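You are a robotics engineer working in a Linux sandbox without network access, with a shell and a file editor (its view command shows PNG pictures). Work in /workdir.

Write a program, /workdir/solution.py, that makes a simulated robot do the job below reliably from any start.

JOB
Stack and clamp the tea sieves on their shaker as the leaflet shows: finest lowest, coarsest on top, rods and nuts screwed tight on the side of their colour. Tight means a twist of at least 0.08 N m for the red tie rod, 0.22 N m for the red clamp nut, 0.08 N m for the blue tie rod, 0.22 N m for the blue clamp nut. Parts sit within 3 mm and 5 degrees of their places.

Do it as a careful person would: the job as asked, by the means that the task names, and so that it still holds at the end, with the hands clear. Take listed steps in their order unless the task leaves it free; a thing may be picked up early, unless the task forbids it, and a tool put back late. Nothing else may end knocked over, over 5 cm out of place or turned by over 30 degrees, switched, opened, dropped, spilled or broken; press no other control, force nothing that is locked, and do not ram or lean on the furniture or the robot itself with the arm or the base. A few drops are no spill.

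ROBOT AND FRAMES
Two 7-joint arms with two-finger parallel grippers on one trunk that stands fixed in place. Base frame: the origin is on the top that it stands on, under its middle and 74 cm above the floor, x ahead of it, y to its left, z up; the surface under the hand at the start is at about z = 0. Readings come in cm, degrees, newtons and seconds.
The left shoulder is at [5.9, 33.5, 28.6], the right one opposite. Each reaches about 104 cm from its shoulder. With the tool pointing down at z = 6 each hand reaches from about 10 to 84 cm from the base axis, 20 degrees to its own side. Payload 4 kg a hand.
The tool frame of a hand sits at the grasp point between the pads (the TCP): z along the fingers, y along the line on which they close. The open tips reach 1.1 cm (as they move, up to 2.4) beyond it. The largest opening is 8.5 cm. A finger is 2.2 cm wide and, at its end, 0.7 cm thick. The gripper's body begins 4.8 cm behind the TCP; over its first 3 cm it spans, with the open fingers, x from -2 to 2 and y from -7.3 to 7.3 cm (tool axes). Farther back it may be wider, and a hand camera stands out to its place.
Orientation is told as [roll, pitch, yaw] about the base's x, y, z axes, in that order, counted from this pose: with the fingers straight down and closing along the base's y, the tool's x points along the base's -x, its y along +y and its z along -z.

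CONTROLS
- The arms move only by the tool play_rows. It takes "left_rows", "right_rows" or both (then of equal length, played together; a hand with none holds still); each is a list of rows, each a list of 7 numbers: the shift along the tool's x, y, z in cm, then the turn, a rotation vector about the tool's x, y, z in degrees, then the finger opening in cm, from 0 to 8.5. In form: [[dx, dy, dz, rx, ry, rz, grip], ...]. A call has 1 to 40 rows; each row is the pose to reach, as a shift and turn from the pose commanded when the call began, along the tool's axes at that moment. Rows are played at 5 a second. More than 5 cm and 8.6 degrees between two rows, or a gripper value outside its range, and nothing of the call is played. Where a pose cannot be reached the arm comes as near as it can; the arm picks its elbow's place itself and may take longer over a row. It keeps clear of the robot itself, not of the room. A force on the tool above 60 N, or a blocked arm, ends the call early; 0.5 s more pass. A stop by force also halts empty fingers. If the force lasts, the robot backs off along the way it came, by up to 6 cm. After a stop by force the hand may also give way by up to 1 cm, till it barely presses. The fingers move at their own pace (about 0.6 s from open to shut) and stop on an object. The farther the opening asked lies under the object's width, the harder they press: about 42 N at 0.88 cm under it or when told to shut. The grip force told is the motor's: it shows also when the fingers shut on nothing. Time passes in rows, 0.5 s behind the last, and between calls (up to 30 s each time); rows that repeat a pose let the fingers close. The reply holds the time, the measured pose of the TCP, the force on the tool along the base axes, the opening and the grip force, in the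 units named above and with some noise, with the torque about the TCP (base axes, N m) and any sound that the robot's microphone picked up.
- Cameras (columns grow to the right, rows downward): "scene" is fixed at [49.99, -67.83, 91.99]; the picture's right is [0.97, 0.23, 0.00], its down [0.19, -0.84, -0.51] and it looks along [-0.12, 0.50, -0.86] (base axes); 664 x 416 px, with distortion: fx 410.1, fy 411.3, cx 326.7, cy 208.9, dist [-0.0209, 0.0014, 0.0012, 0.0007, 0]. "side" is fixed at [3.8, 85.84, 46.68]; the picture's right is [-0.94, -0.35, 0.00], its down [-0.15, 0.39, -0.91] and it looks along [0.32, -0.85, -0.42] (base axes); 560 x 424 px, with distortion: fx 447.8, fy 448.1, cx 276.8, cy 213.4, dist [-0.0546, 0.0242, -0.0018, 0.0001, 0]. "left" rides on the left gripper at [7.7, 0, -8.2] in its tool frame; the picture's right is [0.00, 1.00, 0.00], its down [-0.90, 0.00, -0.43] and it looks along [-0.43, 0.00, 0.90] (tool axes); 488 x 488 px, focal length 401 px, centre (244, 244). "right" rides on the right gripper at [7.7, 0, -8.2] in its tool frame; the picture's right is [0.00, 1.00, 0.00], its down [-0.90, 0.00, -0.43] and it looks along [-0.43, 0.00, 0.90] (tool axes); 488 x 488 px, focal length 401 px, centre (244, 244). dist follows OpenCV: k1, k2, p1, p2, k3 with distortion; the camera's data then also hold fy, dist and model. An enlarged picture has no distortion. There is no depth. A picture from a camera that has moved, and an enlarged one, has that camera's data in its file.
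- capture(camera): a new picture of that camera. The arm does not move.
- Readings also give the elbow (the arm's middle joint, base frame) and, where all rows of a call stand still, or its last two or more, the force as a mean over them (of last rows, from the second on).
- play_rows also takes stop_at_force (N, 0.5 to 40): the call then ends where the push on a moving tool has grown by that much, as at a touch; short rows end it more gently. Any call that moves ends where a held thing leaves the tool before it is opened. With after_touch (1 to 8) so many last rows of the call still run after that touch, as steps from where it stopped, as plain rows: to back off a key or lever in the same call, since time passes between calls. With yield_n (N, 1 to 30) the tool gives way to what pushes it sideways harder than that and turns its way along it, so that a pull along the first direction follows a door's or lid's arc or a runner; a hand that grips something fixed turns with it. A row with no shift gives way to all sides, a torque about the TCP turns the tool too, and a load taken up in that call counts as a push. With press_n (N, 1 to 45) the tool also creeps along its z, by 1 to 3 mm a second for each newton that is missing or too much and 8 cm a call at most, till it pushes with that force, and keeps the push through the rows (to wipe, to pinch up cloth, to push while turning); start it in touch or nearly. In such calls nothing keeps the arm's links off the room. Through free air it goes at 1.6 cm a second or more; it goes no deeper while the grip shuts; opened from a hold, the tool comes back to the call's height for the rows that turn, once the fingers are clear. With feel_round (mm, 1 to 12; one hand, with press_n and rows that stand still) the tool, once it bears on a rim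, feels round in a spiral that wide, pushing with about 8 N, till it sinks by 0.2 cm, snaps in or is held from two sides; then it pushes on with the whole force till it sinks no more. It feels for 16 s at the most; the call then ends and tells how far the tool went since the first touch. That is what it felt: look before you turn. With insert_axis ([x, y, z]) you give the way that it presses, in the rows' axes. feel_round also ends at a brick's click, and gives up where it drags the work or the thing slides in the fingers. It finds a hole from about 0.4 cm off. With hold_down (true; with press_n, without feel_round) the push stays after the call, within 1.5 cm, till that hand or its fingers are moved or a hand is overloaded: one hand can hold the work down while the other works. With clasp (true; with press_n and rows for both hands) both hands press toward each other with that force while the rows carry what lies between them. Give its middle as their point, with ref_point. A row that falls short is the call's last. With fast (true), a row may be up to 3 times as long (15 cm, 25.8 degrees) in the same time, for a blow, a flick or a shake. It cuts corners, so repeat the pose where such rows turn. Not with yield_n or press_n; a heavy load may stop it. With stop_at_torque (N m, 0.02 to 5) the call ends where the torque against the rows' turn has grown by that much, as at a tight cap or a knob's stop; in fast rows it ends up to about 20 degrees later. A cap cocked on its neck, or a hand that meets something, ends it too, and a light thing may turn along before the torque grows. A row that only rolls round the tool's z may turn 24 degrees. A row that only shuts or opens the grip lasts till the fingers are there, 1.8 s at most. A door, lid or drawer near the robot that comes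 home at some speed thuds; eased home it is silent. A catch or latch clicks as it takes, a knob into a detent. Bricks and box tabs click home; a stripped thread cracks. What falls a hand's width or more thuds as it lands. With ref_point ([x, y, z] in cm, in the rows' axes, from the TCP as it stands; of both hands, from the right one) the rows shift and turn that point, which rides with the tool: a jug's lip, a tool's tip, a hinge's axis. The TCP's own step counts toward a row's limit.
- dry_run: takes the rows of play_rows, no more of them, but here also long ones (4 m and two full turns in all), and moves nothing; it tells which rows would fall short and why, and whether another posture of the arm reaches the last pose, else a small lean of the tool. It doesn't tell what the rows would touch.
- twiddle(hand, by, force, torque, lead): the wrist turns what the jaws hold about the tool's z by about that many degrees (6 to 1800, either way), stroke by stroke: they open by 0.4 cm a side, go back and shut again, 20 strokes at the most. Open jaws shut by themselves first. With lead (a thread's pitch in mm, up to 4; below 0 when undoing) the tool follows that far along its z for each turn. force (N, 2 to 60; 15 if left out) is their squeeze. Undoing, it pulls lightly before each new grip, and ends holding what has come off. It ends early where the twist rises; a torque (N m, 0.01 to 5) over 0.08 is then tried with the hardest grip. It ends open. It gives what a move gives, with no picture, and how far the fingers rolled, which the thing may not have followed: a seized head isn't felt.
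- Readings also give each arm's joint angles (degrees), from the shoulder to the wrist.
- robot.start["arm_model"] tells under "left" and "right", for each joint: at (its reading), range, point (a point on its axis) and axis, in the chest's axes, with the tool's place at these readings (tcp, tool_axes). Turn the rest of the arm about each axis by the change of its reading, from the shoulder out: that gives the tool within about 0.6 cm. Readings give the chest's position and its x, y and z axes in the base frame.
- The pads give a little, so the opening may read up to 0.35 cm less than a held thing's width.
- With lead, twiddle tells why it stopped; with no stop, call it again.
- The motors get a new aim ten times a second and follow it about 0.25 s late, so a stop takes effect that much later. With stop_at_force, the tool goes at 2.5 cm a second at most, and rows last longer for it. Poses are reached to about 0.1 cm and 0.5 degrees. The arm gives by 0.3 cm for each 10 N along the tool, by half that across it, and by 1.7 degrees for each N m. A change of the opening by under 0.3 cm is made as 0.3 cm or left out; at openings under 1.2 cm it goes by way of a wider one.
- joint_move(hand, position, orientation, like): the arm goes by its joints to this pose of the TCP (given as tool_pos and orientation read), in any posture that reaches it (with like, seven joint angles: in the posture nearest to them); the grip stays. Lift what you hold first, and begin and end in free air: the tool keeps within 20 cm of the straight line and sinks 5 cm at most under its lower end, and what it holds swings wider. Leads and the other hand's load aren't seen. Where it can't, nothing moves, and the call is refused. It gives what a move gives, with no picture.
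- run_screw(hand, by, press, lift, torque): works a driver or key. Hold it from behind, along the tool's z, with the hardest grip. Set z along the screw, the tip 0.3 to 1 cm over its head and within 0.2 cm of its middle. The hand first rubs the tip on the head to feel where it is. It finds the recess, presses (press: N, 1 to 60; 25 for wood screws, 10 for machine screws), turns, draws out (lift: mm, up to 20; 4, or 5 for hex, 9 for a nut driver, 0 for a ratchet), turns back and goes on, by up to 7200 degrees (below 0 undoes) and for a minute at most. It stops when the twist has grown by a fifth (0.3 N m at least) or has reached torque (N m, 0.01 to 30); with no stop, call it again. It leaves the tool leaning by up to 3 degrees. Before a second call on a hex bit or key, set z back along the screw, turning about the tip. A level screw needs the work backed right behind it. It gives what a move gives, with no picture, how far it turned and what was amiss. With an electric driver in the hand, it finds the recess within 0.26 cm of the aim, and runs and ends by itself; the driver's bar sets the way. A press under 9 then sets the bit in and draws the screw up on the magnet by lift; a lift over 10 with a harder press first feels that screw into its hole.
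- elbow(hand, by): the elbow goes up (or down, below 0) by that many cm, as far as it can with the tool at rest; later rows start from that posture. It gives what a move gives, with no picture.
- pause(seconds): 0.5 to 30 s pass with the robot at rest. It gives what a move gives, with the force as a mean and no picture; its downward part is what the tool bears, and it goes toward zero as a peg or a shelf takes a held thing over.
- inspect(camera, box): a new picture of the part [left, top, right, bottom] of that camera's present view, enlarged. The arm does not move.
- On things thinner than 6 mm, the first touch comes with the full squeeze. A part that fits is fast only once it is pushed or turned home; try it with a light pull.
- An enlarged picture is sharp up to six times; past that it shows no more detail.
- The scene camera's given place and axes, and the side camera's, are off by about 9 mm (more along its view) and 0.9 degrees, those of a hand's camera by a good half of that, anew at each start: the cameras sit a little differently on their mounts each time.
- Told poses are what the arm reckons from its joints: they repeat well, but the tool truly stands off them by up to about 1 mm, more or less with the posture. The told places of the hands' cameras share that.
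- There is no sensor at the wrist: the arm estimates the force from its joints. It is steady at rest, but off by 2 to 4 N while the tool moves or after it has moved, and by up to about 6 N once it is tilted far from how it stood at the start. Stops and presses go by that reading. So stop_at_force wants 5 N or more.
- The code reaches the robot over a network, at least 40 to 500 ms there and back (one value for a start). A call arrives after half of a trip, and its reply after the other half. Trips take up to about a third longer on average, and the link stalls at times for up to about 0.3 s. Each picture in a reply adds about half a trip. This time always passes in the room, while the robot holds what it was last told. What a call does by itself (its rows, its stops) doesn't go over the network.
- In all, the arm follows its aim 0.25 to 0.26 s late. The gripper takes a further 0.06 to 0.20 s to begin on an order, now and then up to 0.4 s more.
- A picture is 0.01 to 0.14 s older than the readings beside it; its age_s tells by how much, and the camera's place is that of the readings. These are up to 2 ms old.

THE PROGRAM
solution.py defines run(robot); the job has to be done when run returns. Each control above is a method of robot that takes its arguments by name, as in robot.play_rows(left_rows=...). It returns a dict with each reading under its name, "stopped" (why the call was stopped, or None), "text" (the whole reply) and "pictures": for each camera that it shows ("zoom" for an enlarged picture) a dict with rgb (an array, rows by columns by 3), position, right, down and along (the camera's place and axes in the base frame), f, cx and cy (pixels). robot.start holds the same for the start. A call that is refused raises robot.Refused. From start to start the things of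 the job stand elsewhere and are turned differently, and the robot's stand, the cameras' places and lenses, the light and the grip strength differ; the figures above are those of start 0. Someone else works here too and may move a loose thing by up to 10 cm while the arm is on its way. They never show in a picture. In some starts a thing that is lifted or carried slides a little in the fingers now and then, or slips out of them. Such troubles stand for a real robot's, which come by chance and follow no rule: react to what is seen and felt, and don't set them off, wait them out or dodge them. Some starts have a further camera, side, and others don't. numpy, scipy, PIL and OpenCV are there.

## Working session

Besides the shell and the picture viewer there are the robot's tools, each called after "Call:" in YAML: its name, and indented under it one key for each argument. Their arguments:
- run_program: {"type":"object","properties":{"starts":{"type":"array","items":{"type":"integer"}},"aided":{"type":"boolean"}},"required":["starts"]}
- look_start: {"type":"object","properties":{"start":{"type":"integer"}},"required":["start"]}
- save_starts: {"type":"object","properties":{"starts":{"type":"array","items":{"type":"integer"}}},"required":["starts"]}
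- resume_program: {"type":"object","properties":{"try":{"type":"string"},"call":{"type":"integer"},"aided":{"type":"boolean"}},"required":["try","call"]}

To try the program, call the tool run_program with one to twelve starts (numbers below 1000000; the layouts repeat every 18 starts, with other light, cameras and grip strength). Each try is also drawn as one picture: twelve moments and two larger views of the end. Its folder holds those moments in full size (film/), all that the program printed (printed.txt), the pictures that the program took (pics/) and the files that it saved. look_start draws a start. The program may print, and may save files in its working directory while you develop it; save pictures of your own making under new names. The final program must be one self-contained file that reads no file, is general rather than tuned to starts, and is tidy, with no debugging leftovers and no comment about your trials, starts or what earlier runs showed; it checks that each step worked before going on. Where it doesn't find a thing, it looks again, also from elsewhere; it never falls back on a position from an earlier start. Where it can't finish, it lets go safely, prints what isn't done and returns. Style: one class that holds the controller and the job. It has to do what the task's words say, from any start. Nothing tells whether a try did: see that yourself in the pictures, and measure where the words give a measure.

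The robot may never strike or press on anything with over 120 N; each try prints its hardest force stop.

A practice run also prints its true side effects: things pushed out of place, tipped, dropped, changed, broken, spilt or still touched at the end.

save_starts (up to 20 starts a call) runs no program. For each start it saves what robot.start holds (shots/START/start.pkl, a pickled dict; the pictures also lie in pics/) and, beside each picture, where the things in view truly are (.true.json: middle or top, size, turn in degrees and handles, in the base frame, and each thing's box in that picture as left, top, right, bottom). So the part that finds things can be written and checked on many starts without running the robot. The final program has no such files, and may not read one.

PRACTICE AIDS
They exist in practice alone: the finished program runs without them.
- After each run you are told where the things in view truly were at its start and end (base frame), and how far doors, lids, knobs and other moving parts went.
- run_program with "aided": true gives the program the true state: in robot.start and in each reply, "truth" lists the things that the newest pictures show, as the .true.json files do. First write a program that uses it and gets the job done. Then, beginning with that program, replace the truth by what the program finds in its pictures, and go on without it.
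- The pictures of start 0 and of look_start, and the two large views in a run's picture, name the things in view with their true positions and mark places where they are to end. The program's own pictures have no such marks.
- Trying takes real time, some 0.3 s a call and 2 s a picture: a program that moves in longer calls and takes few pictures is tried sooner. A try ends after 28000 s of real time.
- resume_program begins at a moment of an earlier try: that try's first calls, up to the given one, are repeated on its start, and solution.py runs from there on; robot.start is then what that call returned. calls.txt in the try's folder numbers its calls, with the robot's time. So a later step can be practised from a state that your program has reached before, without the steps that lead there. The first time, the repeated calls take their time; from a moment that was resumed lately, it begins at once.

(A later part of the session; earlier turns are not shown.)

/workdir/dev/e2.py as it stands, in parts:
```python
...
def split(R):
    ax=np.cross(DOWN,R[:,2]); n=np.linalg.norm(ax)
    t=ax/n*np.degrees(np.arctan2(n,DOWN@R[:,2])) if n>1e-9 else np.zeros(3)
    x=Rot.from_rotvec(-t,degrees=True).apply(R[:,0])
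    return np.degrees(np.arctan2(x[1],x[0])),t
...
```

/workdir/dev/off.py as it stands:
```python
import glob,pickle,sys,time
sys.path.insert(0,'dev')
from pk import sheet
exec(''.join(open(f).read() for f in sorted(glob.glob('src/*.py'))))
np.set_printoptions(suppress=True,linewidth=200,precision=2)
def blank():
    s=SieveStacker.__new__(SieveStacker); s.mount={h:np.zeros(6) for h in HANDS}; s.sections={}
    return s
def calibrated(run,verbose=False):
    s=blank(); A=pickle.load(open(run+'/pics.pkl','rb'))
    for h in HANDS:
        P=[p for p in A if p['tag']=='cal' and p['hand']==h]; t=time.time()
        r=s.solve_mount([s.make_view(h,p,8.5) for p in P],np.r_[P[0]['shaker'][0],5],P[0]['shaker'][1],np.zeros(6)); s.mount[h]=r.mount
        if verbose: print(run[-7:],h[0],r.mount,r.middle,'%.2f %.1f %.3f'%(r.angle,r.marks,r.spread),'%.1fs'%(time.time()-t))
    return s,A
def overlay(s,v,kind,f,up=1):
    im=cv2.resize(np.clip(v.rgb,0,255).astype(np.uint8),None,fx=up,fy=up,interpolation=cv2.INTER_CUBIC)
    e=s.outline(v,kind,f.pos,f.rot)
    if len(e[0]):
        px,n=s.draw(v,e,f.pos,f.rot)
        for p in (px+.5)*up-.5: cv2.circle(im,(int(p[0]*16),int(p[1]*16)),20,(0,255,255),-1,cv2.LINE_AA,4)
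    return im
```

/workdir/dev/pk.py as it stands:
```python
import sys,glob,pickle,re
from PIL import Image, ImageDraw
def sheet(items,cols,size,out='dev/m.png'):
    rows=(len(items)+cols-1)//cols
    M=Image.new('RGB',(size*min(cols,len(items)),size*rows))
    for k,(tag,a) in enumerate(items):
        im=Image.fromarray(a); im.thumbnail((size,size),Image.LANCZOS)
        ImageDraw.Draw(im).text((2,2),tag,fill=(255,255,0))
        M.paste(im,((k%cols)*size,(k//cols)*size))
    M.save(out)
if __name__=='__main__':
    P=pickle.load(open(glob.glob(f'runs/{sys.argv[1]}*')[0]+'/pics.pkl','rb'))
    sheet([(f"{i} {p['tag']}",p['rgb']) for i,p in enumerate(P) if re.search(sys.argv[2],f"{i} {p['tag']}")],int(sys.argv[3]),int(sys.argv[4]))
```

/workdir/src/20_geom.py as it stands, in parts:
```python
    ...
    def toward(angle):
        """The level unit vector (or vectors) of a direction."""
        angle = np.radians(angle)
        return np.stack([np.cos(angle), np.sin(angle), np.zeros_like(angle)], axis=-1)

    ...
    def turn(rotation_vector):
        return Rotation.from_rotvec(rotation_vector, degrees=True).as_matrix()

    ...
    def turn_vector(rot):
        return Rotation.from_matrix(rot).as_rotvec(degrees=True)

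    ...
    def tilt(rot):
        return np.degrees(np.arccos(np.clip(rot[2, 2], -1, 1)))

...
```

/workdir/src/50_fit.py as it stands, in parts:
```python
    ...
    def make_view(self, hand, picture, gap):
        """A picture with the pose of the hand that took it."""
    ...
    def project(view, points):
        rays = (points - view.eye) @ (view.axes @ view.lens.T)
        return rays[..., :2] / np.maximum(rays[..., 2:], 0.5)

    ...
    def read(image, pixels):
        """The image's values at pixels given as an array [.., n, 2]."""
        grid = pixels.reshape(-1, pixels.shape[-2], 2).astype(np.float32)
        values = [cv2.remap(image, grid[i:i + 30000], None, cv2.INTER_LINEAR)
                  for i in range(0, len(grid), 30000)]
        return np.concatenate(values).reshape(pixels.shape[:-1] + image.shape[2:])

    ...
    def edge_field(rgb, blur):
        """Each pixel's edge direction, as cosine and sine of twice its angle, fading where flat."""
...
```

View /workdir/dev/m.png

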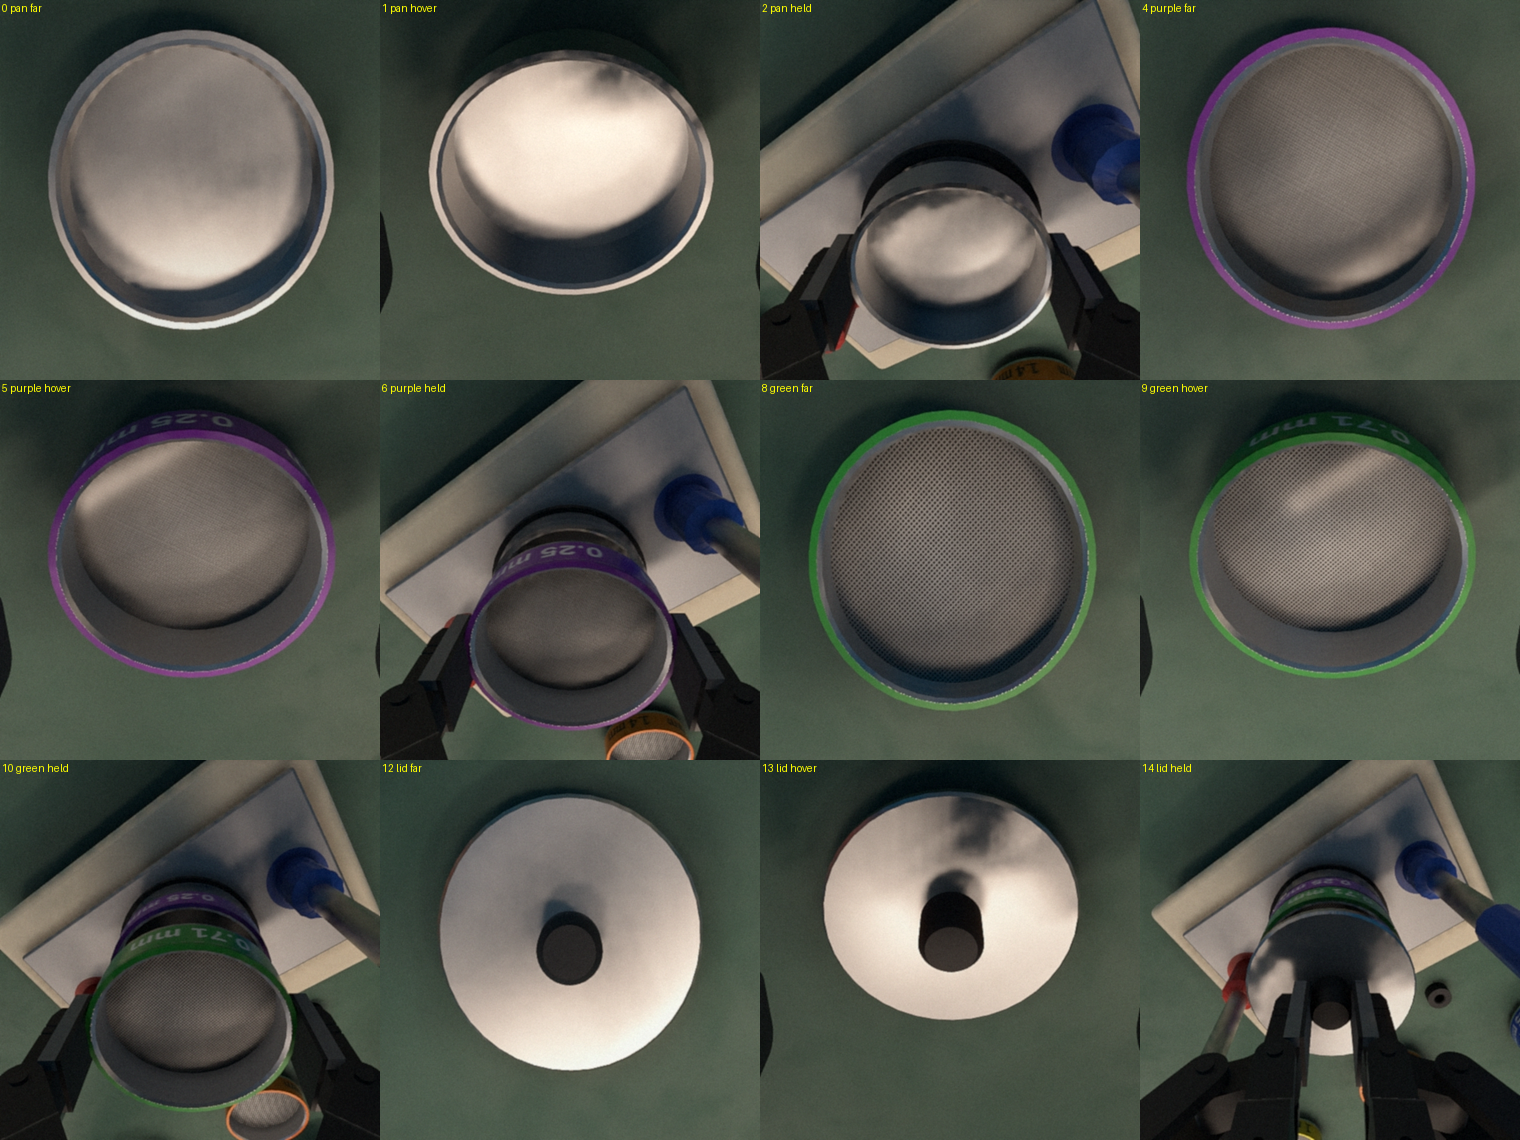

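```bash
cd /workdir; cat > dev/t.py <<'E'
exec(open('dev/off.py').read())
s,A=calibrated('runs/007_start0',True)
P=pickle.load(open('runs/009_start0/pics.pkl','rb'))
T={'pan':('pan',[49.3,12.1,0],2.35),'purple':('sieve',[30.6,16.5,0],2.35),'green':('sieve',[46.9,39.2,0],2.35),'lid':('lid',[54.3,25,0],3.75)}
items=[]
for i,p in enumerate(P):
    n,w=p['tag'].split()
    if w=='placed': continue
    kind,pos,dz=T[n]; v=s.make_view(p['hand'],p,p.get('gap',8.5 if kind!='lid' else 4) if w!='held' else (7.5 if kind!='lid' else 1.8)); t=time.time()
    if w=='held':
        g=v.tool_pos-dz*UP; f=s.fit(v,kind,[(g,LEVEL)],.6,(.5,.5,.3,3,3,.01))
    else:
        g=np.array(pos,float); f=s.fit(v,kind,[(g+[.5,-.4,0],LEVEL)],1.2,(3,3,.3,2,2,.01))
    print(p['tag'],f.pos-g,s.turn_vector(f.rot),'%.2f %.2fs'%(f.share,time.time()-t))
    items.append((p['tag'],overlay(s,v,kind,f)))
sheet(items,4,440)
E
python3 dev/t.py
```

```text
_start0 l [ 0.13  0.01 -0.75 -0.04 -0.13  0.43] [34.53 -4.97  5.  ] 89.95 11.7 0.007 0.3s
_start0 r [-0.11 -0.11  0.25  0.02 -0.08 -0.85] [34.47 -5.07  5.  ] 90.25 11.0 0.010 0.3s
pan far [ 0.04 -0.01  0.07] [-0.11  0.24 -0.  ] 0.57 0.04s
pan hover [ 0.1  -0.02  0.03] [ 0.05 -0.05  0.  ] 0.55 0.05s
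pan held [ 0.06 -0.03 -0.05] [0.07 0.49 0.  ] 0.46 0.04s
purple far [-0.02  0.09 -0.01] [ 0.49  1.9  -0.  ] 0.24 0.04s
purple hover [-0.03  0.03  0.1 ] [-0.38  0.66 -0.  ] 0.28 0.04s
purple held [ 0.07 -0.08  0.01] [-0.42  0.93 -0.  ] 0.46 0.04s
green far [-0.05  0.09 -0.12] [-1.03  0.4   0.  ] 0.41 0.04s
green hover [ 0.06 -0.01  0.07] [-0.29 -1.35  0.  ] 0.53 0.04s
green held [ 0.04 -0.01  0.03] [ 0.29  0.13 -0.  ] 0.49 0.04s
lid far [ 0.17 -0.03  0.17] [-0.77 -1.36 -0.  ] 0.37 0.04s
lid hover [ 0.19 -0.05  0.06] [ 0.95  0.76 -0.  ] 0.42 0.04s
lid held [ 0.04 -0.05 -0.06] [-0.03  0.82 -0.  ] 0.65 0.03s
```

View /workdir/dev/m.png

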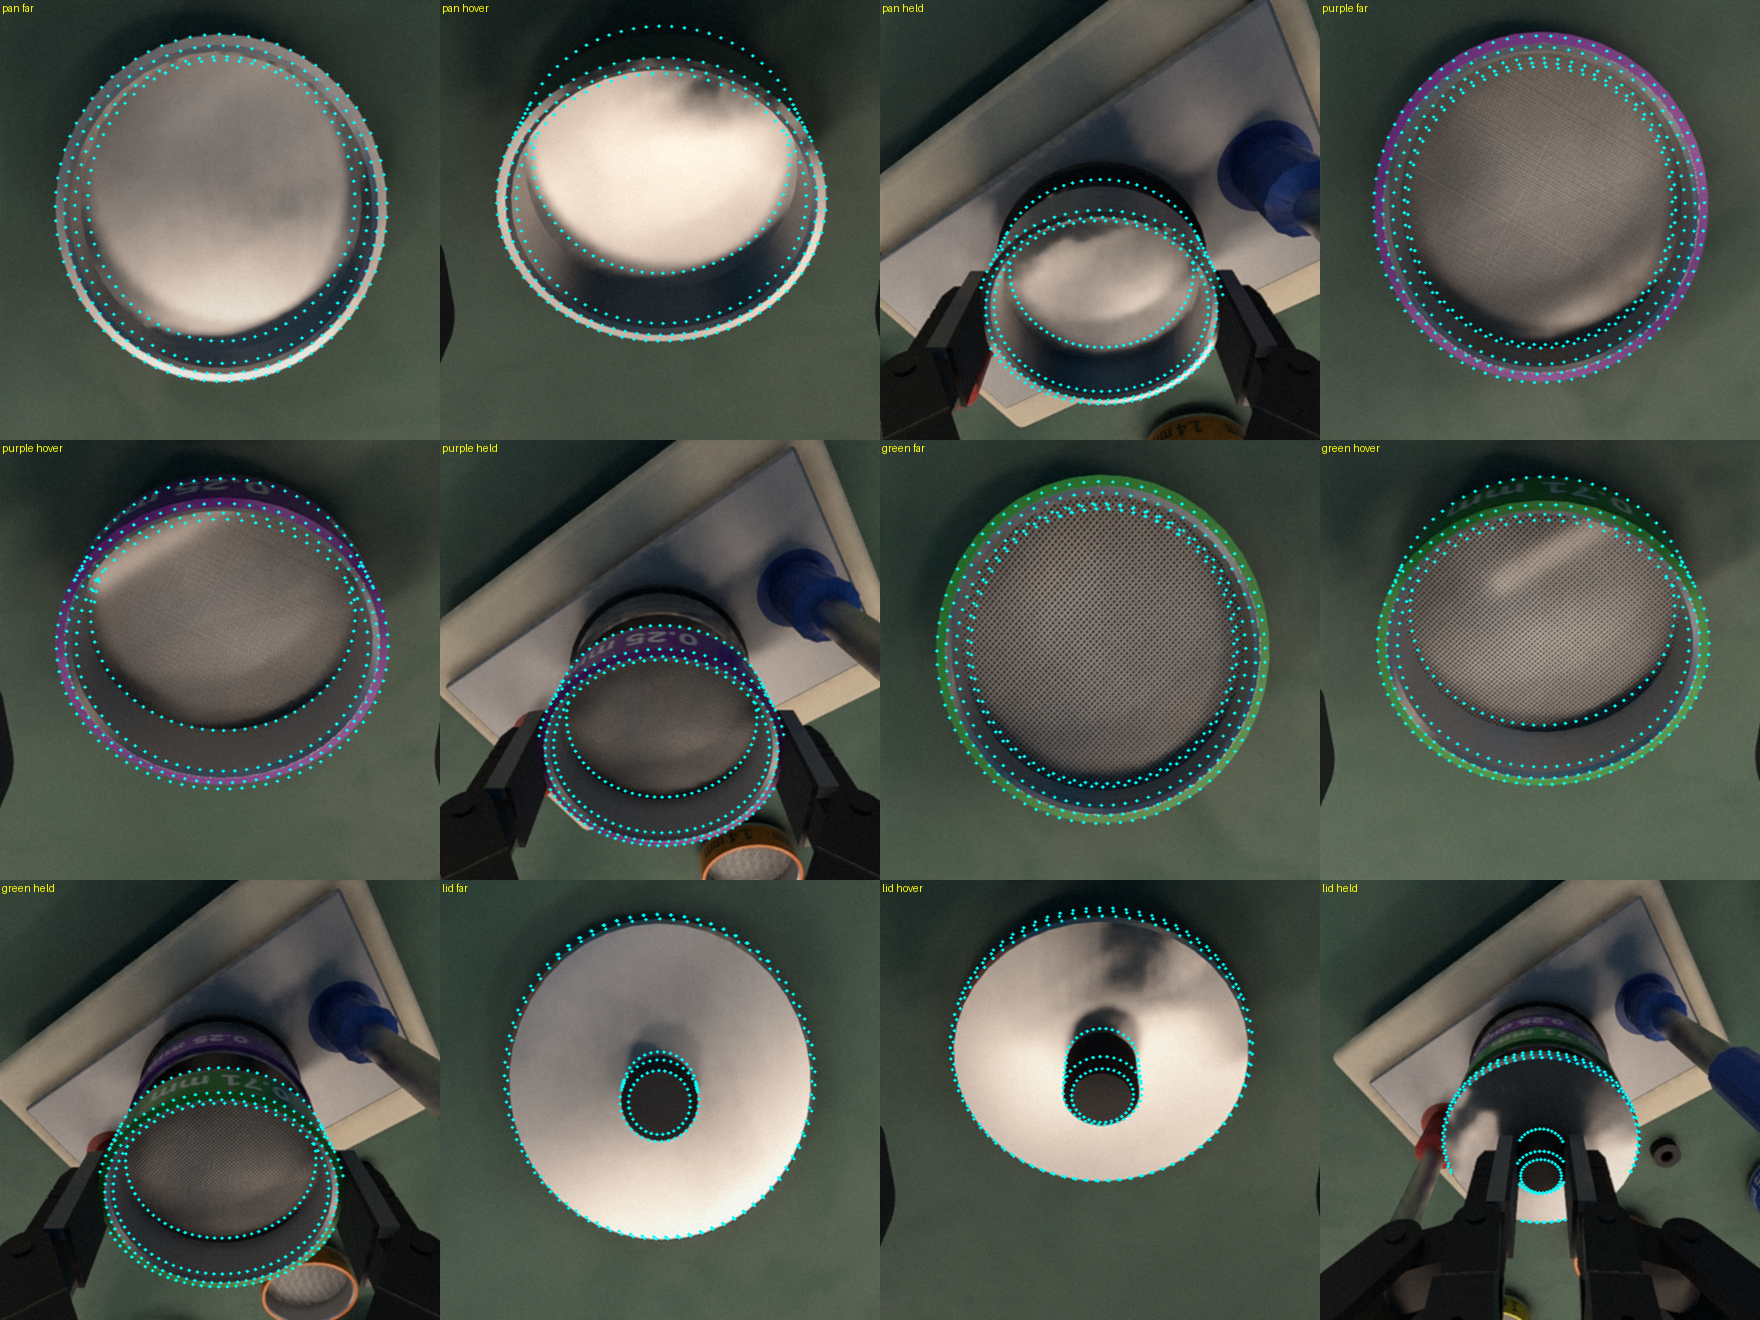

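```bash
cd /workdir; cat > dev/cases.py <<'E'
exec(open('dev/off.py').read())
s,A=calibrated('runs/007_start0')
T={'pan':('pan',[49.3,12.1,0],2.35),'purple':('sieve',[30.6,16.5,0],2.35),'green':('sieve',[46.9,39.2,0],2.35),'lid':('lid',[54.3,25,0],3.75)}
C=[]
for i,p in enumerate(pickle.load(open('runs/009_start0/pics.pkl','rb'))):
    n,w=p['tag'].split()
    if w=='placed': continue
    kind,pos,dz=T[n]; v=s.make_view(p['hand'],p,(8.5 if kind!='lid' else 4) if w!='held' else (7.5 if kind!='lid' else 1.8))
    C.append(Bag(tag=p['tag'],kind=kind,v=v,held=w=='held',pos=v.tool_pos-dz*UP if w=='held' else np.array(pos,float),rot=LEVEL))
P=pickle.load(open('runs/010_start0/pics.pkl','rb'))
def add(i,kind,pos=None,dz=None,rot=LEVEL):
    p=P[i]; v=s.make_view(p['hand'],p,p['gap'])
    C.append(Bag(tag=p['tag'],kind=kind,v=v,held=pos is None,pos=v.tool_pos-dz*UP if pos is None else np.array(pos,float),rot=rot))
add(2,'sieve',[12.6,-16.7,0]);add(5,'sieve',[12.1,15.2,0]);add(8,'sieve',[14.6,-.4,0]);add(3,'sieve',dz=2.35);add(6,'sieve',dz=2.35);add(9,'sieve',dz=2.35)
for i in (17,18): add(i,'bar',[54,-35,0],rot=s.turn([0,0,11]))
for i in (23,24): add(i,'buffer',[21.4,-8.8,0])
for i in (29,30): add(i,'buffer',[45.6,-52.6,0])
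for i in (25,26,31,32): add(i,'buffer',dz=2.68)
for i in (35,36): add(i,'washer',[27.2,-23.9,1.8])
for i in (41,42): add(i,'washer',[26.5,-29.8,1.8])
for i in (47,48): add(i,'nut',[49.3,-19.5,0])
for i in (49,50,56,57): add(i,'nut',dz=2.58)
if __name__=='__main__' and 0:
  for i,p in enumerate(P): print(i,p['tag'],np.array(p.get('P',0)),p['tool'][0],s.tilt(-p['tool'][1]).round(1),p.get('gap'))
def fitcase(c):
    return s.fit(c.v,c.kind,[(c.pos,c.rot)],.6,(.5,.5,.3,3,3,.01 if c.kind!='bar' else 3) if c.held else (3,3,.1,.3,.3,.01 if c.kind!='bar' else 3))
def ringmap(c,f,R,Z):
    v=c.v; F=s.edge_field(v.rgb,1.0); a=np.arange(0,360,4.); u=s.toward(a); t=s.toward(a+90)
    pts=R[None,:,None,None]*u+Z[:,None,None,None]*UP
    W=f.pos+pts@f.rot.T; px=s.project(v,W); al=s.project(v,W+.01*t@f.rot.T)-px; al/=np.linalg.norm(al,axis=-1,keepdims=True); n=al[...,::-1]*(1,-1)
    g=s.read(F,px); m=g[...,0]*(n[...,0]**2-n[...,1]**2)+g[...,1]*2*n[...,0]*n[...,1]
    return m.mean(-1)
E
cat > dev/t.py <<'E'
exec(open('dev/cases.py').read())
items=[]
for c in C:
    if c.kind in sys.argv[1:]:
        f=fitcase(c); print(c.tag,f.pos-c.pos,s.turn_vector(f.rot),'%.2f'%f.share)
        items.append((c.tag,overlay(s,c.v,c.kind,f)))
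sheet(items,5,380)
E
python3 dev/t.py buffer washer nut bar
```

```text
Traceback (most recent call last):
  File "/workdir/dev/t.py", line 1, in <module>
    exec(open('dev/cases.py').read())
    ~~~~^^^^^^^^^^^^^^^^^^^^^^^^^^^^^
  File "<string>", line 15, in <module>
  File "<string>", line 12, in add
KeyError: 'gap'
```

View /workdir/dev/m.png

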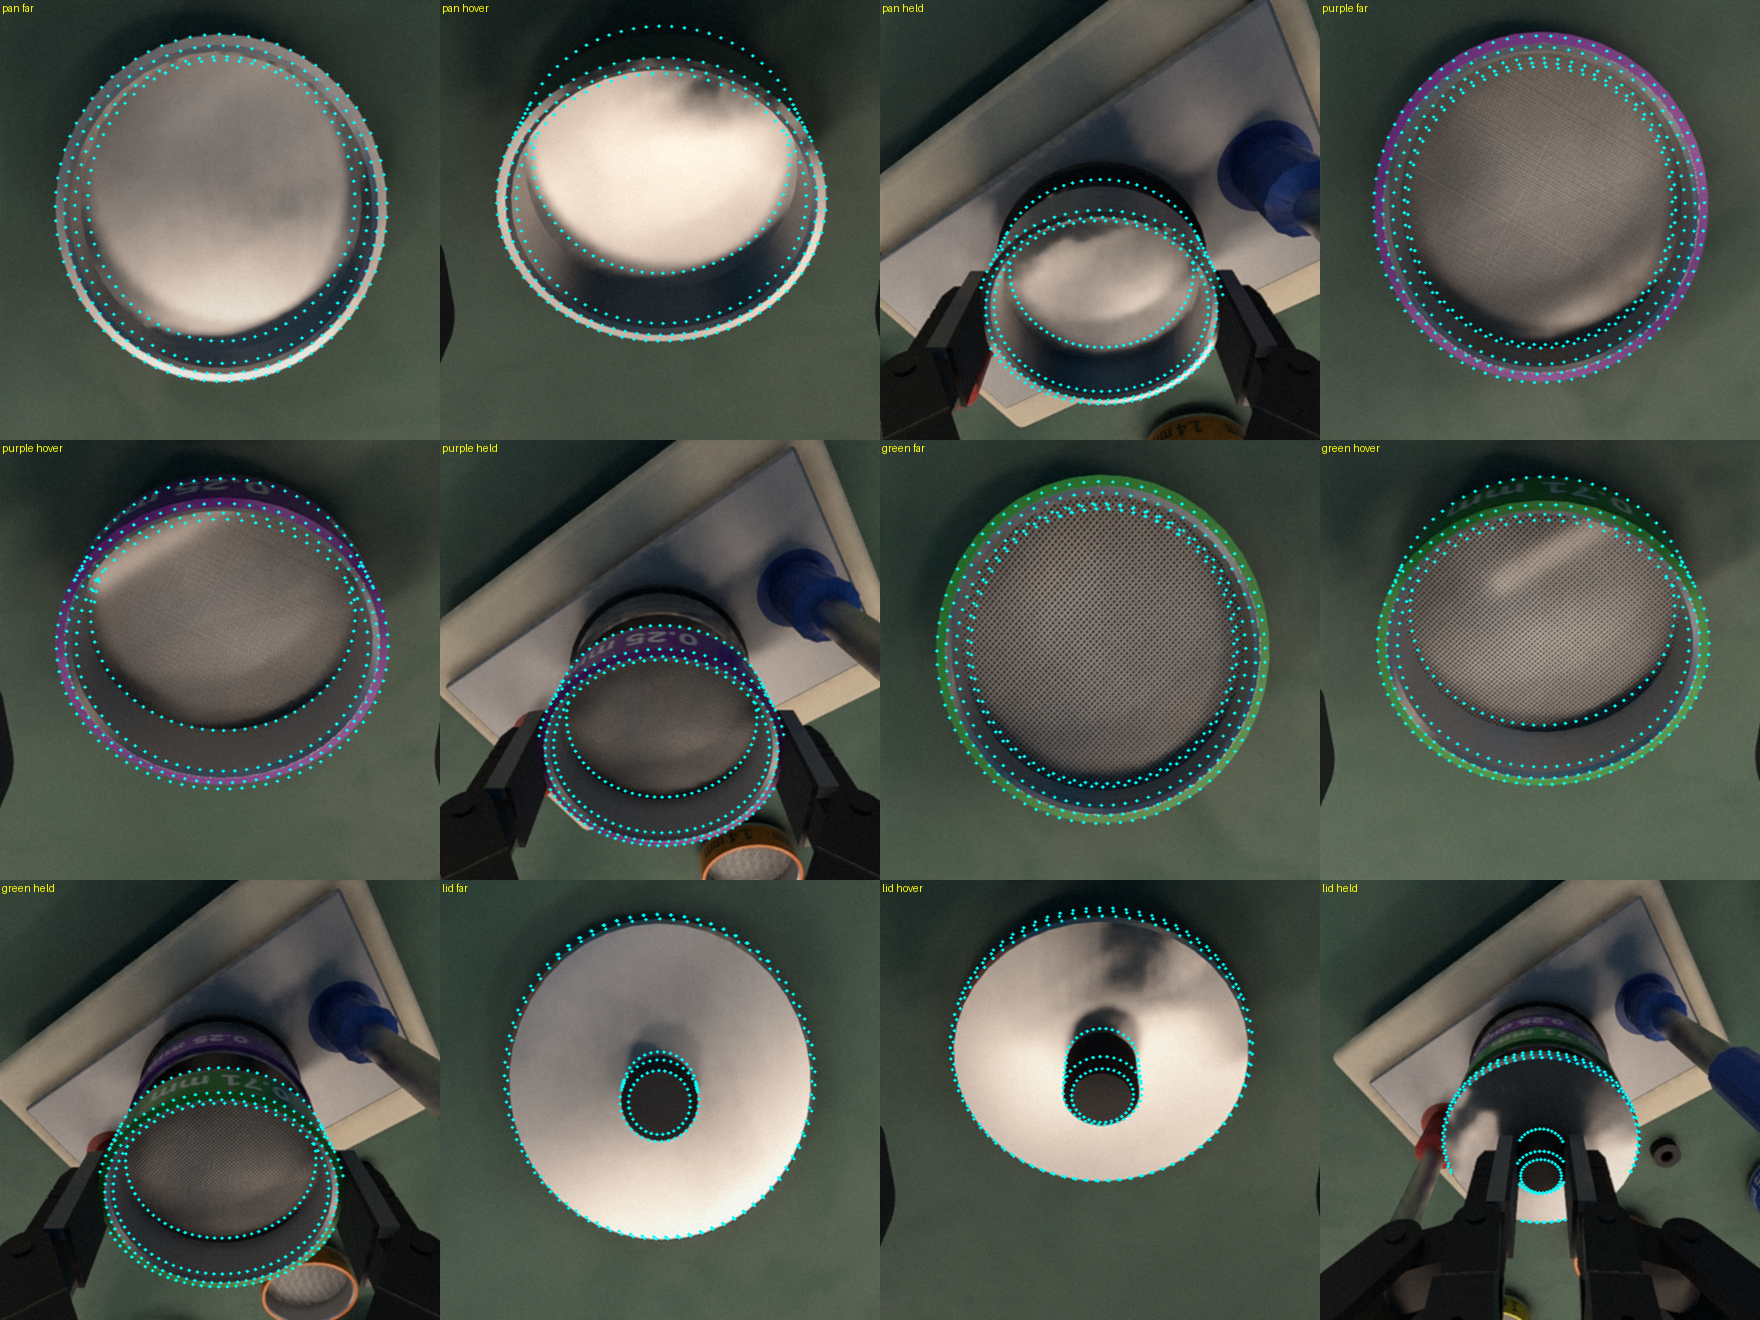

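```bash
cd /workdir; sed -i "s/v=s.make_view(p\['hand'\],p,p\['gap'\])/v=s.make_view(p['hand'],p,p.get('gap',7.5 if pos is None else 8.5))/" dev/cases.py; python3 dev/t.py buffer washer nut bar
```

```text
bar far [ 0.09  0.02 -0.05] [-0.    0.   11.68] 0.63
bar hover [-0.05 -0.01 -0.06] [-0.    0.04 11.68] 0.66
buffer far [-0.01 -0.    0.09] [-0.02  0.02 -0.  ] 0.94
buffer hover [0.02 0.03 0.07] [-0.07  0.04 -0.  ] 0.91
buffer far [-0.    0.01  0.09] [ 0.01  0.   -0.  ] 0.87
buffer hover [-0.01 -0.05  0.06] [ 0.03  0.07 -0.  ] 0.92
buffer held [0.02 0.04 0.04] [-0.16  0.16 -0.  ] 0.82
buffer over [0.   0.03 0.05] [-0.35  0.49 -0.  ] 0.84
buffer held [0.07 0.08 0.04] [-0.66  0.77 -0.  ] 0.76
buffer over [0.09 0.08 0.05] [-0.8   0.41 -0.  ] 0.79
washer far [-0.    0.01  0.06] [-0.01  0.02 -0.  ] 0.74
washer hover [0.03 0.01 0.05] [-0.01  0.03 -0.  ] 0.76
washer far [-0.   -0.04  0.06] [ 0.    0.02 -0.  ] 0.72
washer hover [ 0.04 -0.07  0.04] [ 0.    0.03 -0.  ] 0.78
red clamp far [-0.01  0.02  0.08] [-0.04  0.05 -0.  ] 0.66
red clamp hover [0.06 0.   0.07] [-0.02  0.04 -0.  ] 0.63
red clamp held [0.05 0.08 0.22] [-1.1   0.11 -0.  ] 0.68
red clamp over [0.06 0.09 0.22] [-0.8  -0.06 -0.  ] 0.70
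blue clamp held [0.13 0.08 0.19] [-1.25 -0.72 -0.  ] 0.68
blue clamp over [0.1  0.09 0.18] [-0.83 -0.09 -0.  ] 0.70
```

View /workdir/dev/m.png

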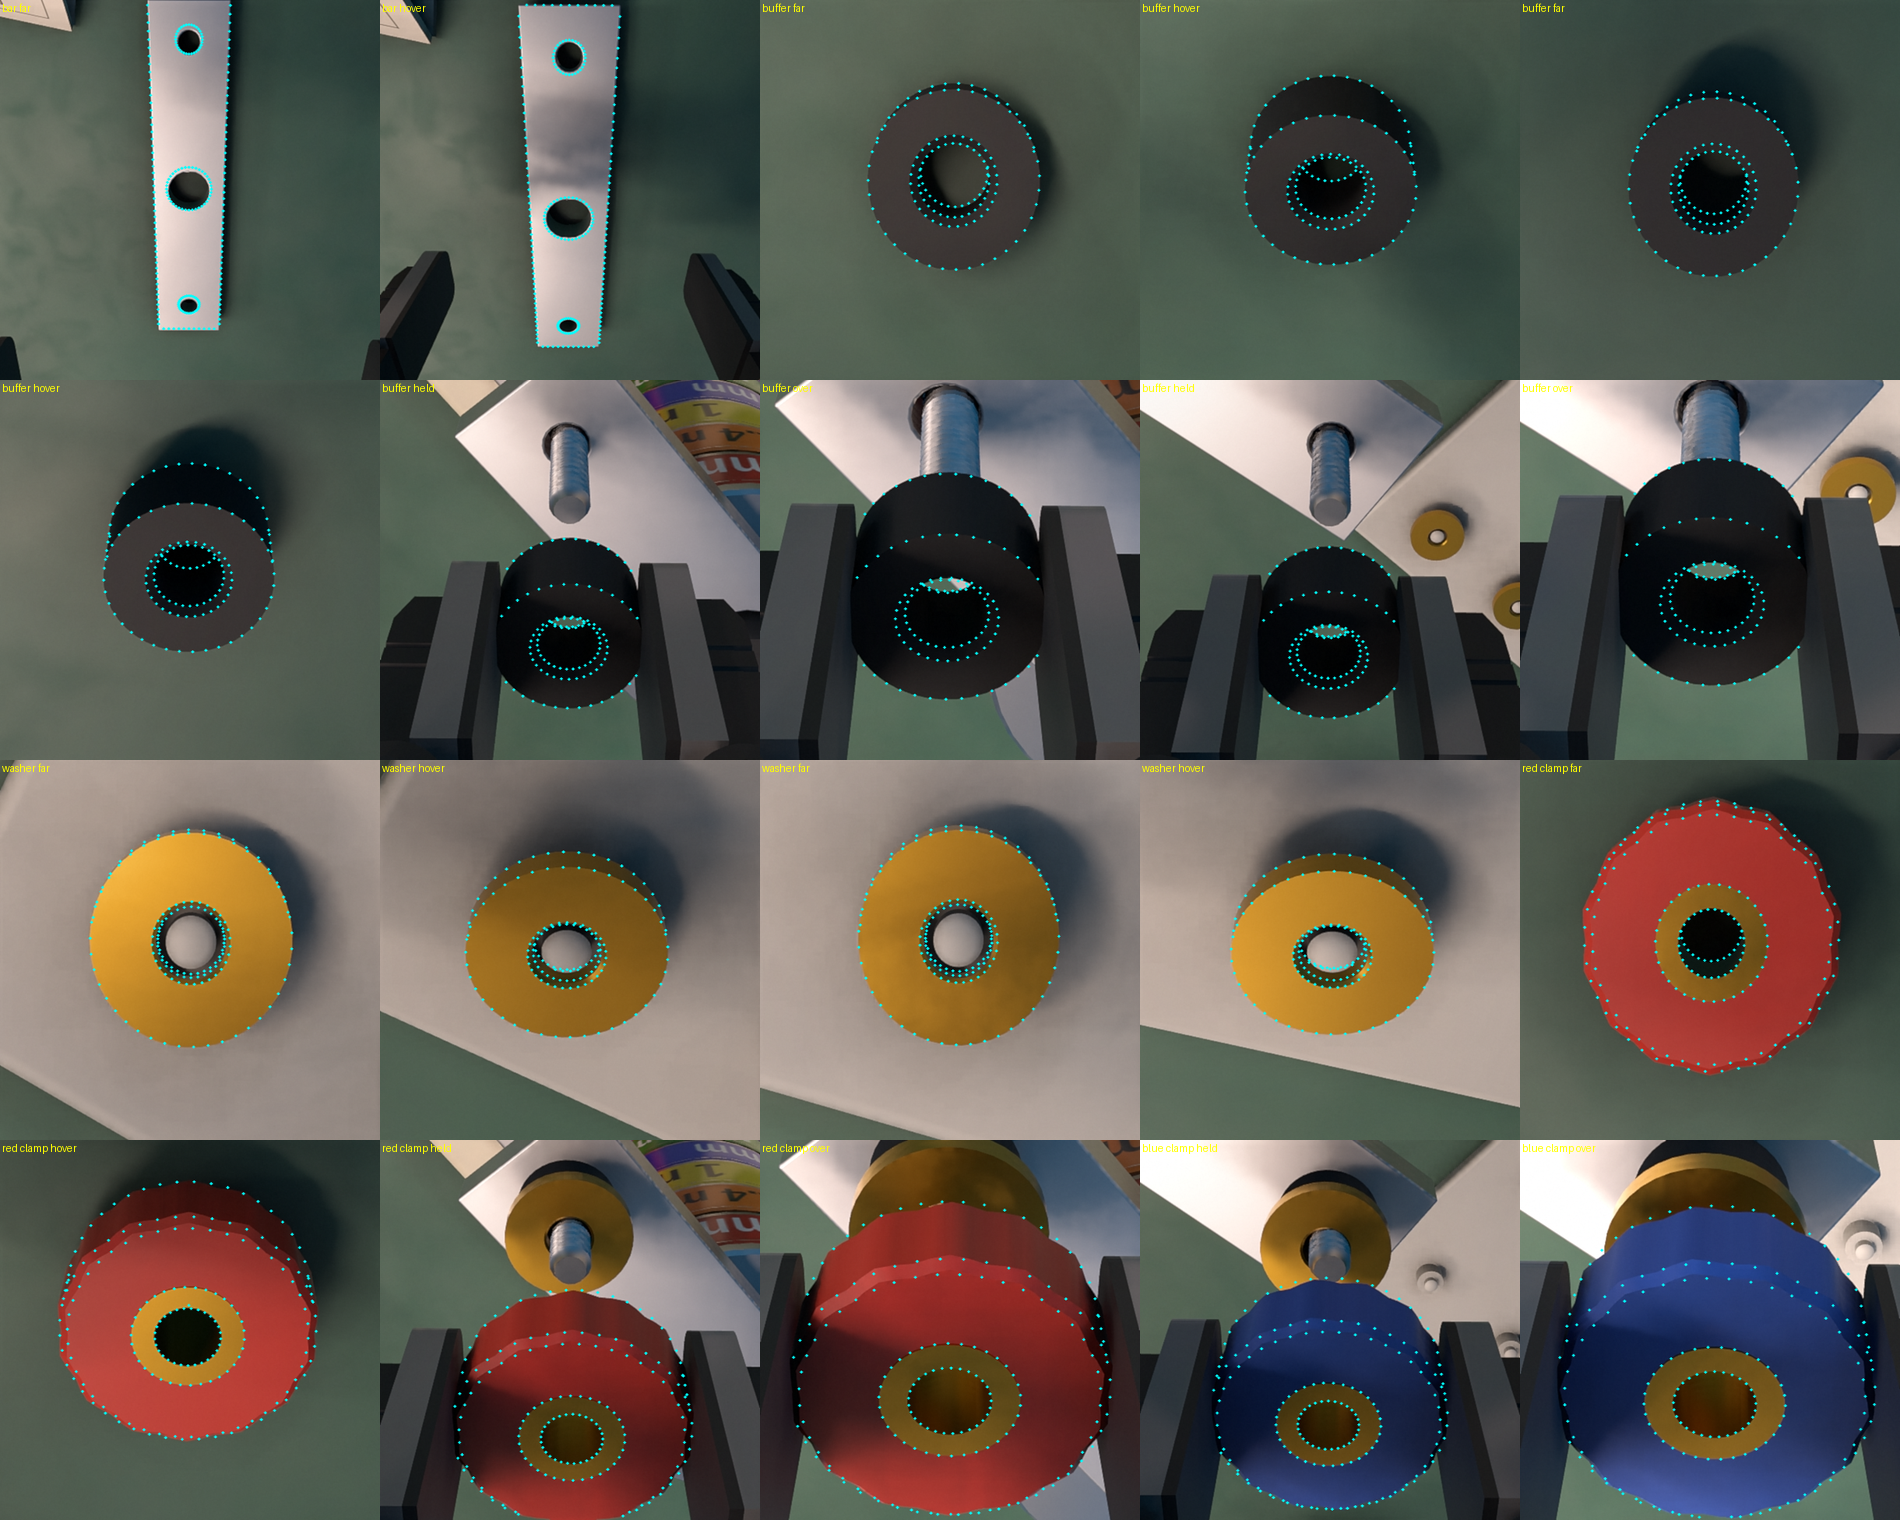

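```bash
cd /workdir; cat > dev/t2.py <<'E'
exec(open('dev/cases.py').read())
for kind,(r0,r1,z0,z1) in dict(sieve=(3,4,-.2,2.8),pan=(3,4,-.2,2.8),lid=(.5,4,-.2,2.9),buffer=(.3,1.2,-.2,1.4),washer=(.3,1.4,-.2,.6),nut=(.3,1.8,-.2,1.9)).items():
    R=np.arange(r0,r1,.01); Z=np.arange(z0,z1,.02); M=0;n=0
    for c in C:
        if c.kind==kind:
            m=ringmap(c,fitcase(c),R,Z); M=M+m; n+=1
            if kind in('sieve','pan','lid') and 'far' not in c.tag:
                pk=np.argwhere((m==ndimage.maximum_filter(m,(11,7)))&(m>.27))
                print('  ',c.tag,' '.join('(%.2f %.2f|%.2f)'%(R[j],Z[i],m[i,j]) for i,j in sorted(pk,key=lambda k:-m[tuple(k)])[:7]))
    M/=n
    pk=np.argwhere((M==ndimage.maximum_filter(M,(9,5)))&(M>.15))
    print(kind,' '.join('(%.2f %.2f|%.2f)'%(R[j],Z[i],M[i,j]) for i,j in sorted(pk,key=lambda k:-M[tuple(k)])[:10]))
E
python3 dev/t2.py; python3 - <<'E'
import pickle,cv2,numpy as np
P=pickle.load(open('/workdir/runs/009_start0/pics.pkl','rb'))
a=[cv2.resize((255*(P[i]['rgb']/255)**.6).astype(np.uint8)[20:400,40:450],None,fx=2.2,fy=2.2,interpolation=cv2.INTER_CUBIC) for i in (1,9)]
cv2.imwrite('/workdir/dev/m.png',np.hstack(a)[...,::-1])
E
```

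```text
   purple hover (3.79 2.52|1.21) (3.59 2.46|1.07) (3.46 2.38|0.94) (3.74 2.28|0.83) (3.51 2.56|0.80) (3.45 0.74|0.80) (3.64 2.70|0.79)
   purple held (3.62 2.64|1.00) (3.59 2.48|0.98) (3.79 2.50|0.97) (3.73 2.32|0.88) (3.50 2.32|0.85) (3.72 0.42|0.82) (3.64 0.16|0.74)
   green hover (3.79 2.52|1.11) (3.59 2.48|1.08) (3.74 2.28|0.84) (3.53 2.28|0.77) (3.64 2.70|0.76) (3.47 2.38|0.72) (3.68 2.12|0.64)
   green held (3.59 2.50|1.16) (3.73 2.34|0.87) (3.78 2.52|0.86) (3.74 0.54|0.84) (3.50 2.32|0.77) (3.66 0.28|0.76) (3.44 2.40|0.73)
   blue test hover (3.79 2.52|1.17) (3.58 2.48|1.13) (3.73 2.28|0.83) (3.63 2.72|0.80) (3.46 2.38|0.79) (3.51 2.30|0.79) (3.48 0.72|0.71)
   yellow hover (3.79 2.50|1.30) (3.58 2.48|1.26) (3.74 2.30|0.84) (3.63 2.68|0.83) (3.52 2.28|0.77) (3.68 2.12|0.61) (3.74 0.50|0.60)
   orange hover (3.80 2.50|1.24) (3.58 2.48|1.16) (3.74 2.26|0.87) (3.63 2.70|0.87) (3.47 2.36|0.84) (3.52 2.28|0.84) (3.69 2.08|0.68)
   blue test held (3.57 2.48|0.92) (3.64 2.70|0.92) (3.78 2.48|0.78) (3.71 0.42|0.69) (3.91 0.14|0.68) (3.79 0.30|0.68) (3.76 0.62|0.65)
   yellow held (3.57 2.48|1.00) (3.65 2.66|0.99) (3.79 2.50|0.97) (3.71 2.32|0.79) (3.81 2.24|0.66) (3.96 2.36|0.61) (3.19 1.10|0.52)
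   orange held (3.59 2.46|1.16) (3.78 2.52|1.07) (3.64 2.66|0.97) (3.72 2.32|0.93) (3.51 2.30|0.81) (3.75 0.56|0.81) (3.91 2.16|0.67)
sieve (3.58 2.48|0.96) (3.79 2.50|0.96) (3.64 2.68|0.76) (3.74 2.30|0.72) (3.51 2.30|0.66) (3.72 0.42|0.53) (3.68 2.14|0.52) (3.65 0.18|0.48) (3.34 0.96|0.46) (3.45 0.84|0.44)
   pan hover (3.79 2.50|1.31) (3.59 2.48|1.15) (3.48 2.36|1.11) (3.74 2.30|0.81) (3.59 2.74|0.79) (3.68 2.12|0.69) (3.18 0.52|0.63)
   pan held (3.59 2.50|1.08) (3.49 2.34|0.99) (3.51 2.56|0.87) (3.71 2.36|0.85) (3.77 2.52|0.76) (3.73 0.08|0.74) (3.58 2.72|0.72)
pan (3.59 2.48|1.11) (3.78 2.52|1.11) (3.48 2.36|1.02) (3.56 2.72|0.71) (3.81 2.28|0.68) (3.67 2.16|0.65) (3.44 2.64|0.60) (3.62 -0.12|0.51) (3.47 0.72|0.49) (3.68 0.12|0.47)
   lid hover (3.70 1.02|1.30) (0.70 2.70|1.12) (3.79 0.86|1.04) (0.89 2.38|0.86) (0.87 0.96|0.70) (3.94 0.68|0.49) (0.62 0.40|0.48)
   lid held (0.70 2.68|1.15) (3.69 1.06|0.83) (3.80 0.88|0.74) (0.86 2.44|0.70) (0.81 2.88|0.51) (1.16 2.04|0.47) (1.16 1.48|0.43)
lid (3.69 1.04|1.13) (0.70 2.68|1.10) (0.88 2.42|0.82) (3.78 0.86|0.81) (0.89 1.00|0.61) (0.81 2.88|0.50) (0.91 1.44|0.43) (3.76 1.30|0.41) (3.94 0.12|0.38) (0.76 0.68|0.34)
buffer (0.46 1.10|1.04) (1.09 1.20|0.93) (0.56 1.20|0.82) (1.09 -0.00|0.52) (0.47 1.32|0.38) (0.55 0.96|0.28) (0.47 0.10|0.28) (1.11 0.28|0.26) (0.59 0.92|0.26) (1.12 0.52|0.25)
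washer (0.33 0.30|1.24) (1.29 0.40|1.23) (0.50 0.42|1.10) (0.45 0.36|1.06) (0.44 0.14|0.69) (1.30 0.02|0.55) (0.39 0.44|0.47) (0.39 -0.06|0.34)
nut (0.43 1.60|1.27) (0.72 1.60|1.18) (1.65 1.46|0.62) (1.55 1.58|0.58) (1.67 0.54|0.39) (0.59 1.40|0.33) (0.56 1.78|0.31) (1.57 0.30|0.31) (1.75 0.70|0.30) (1.70 0.94|0.25)
```

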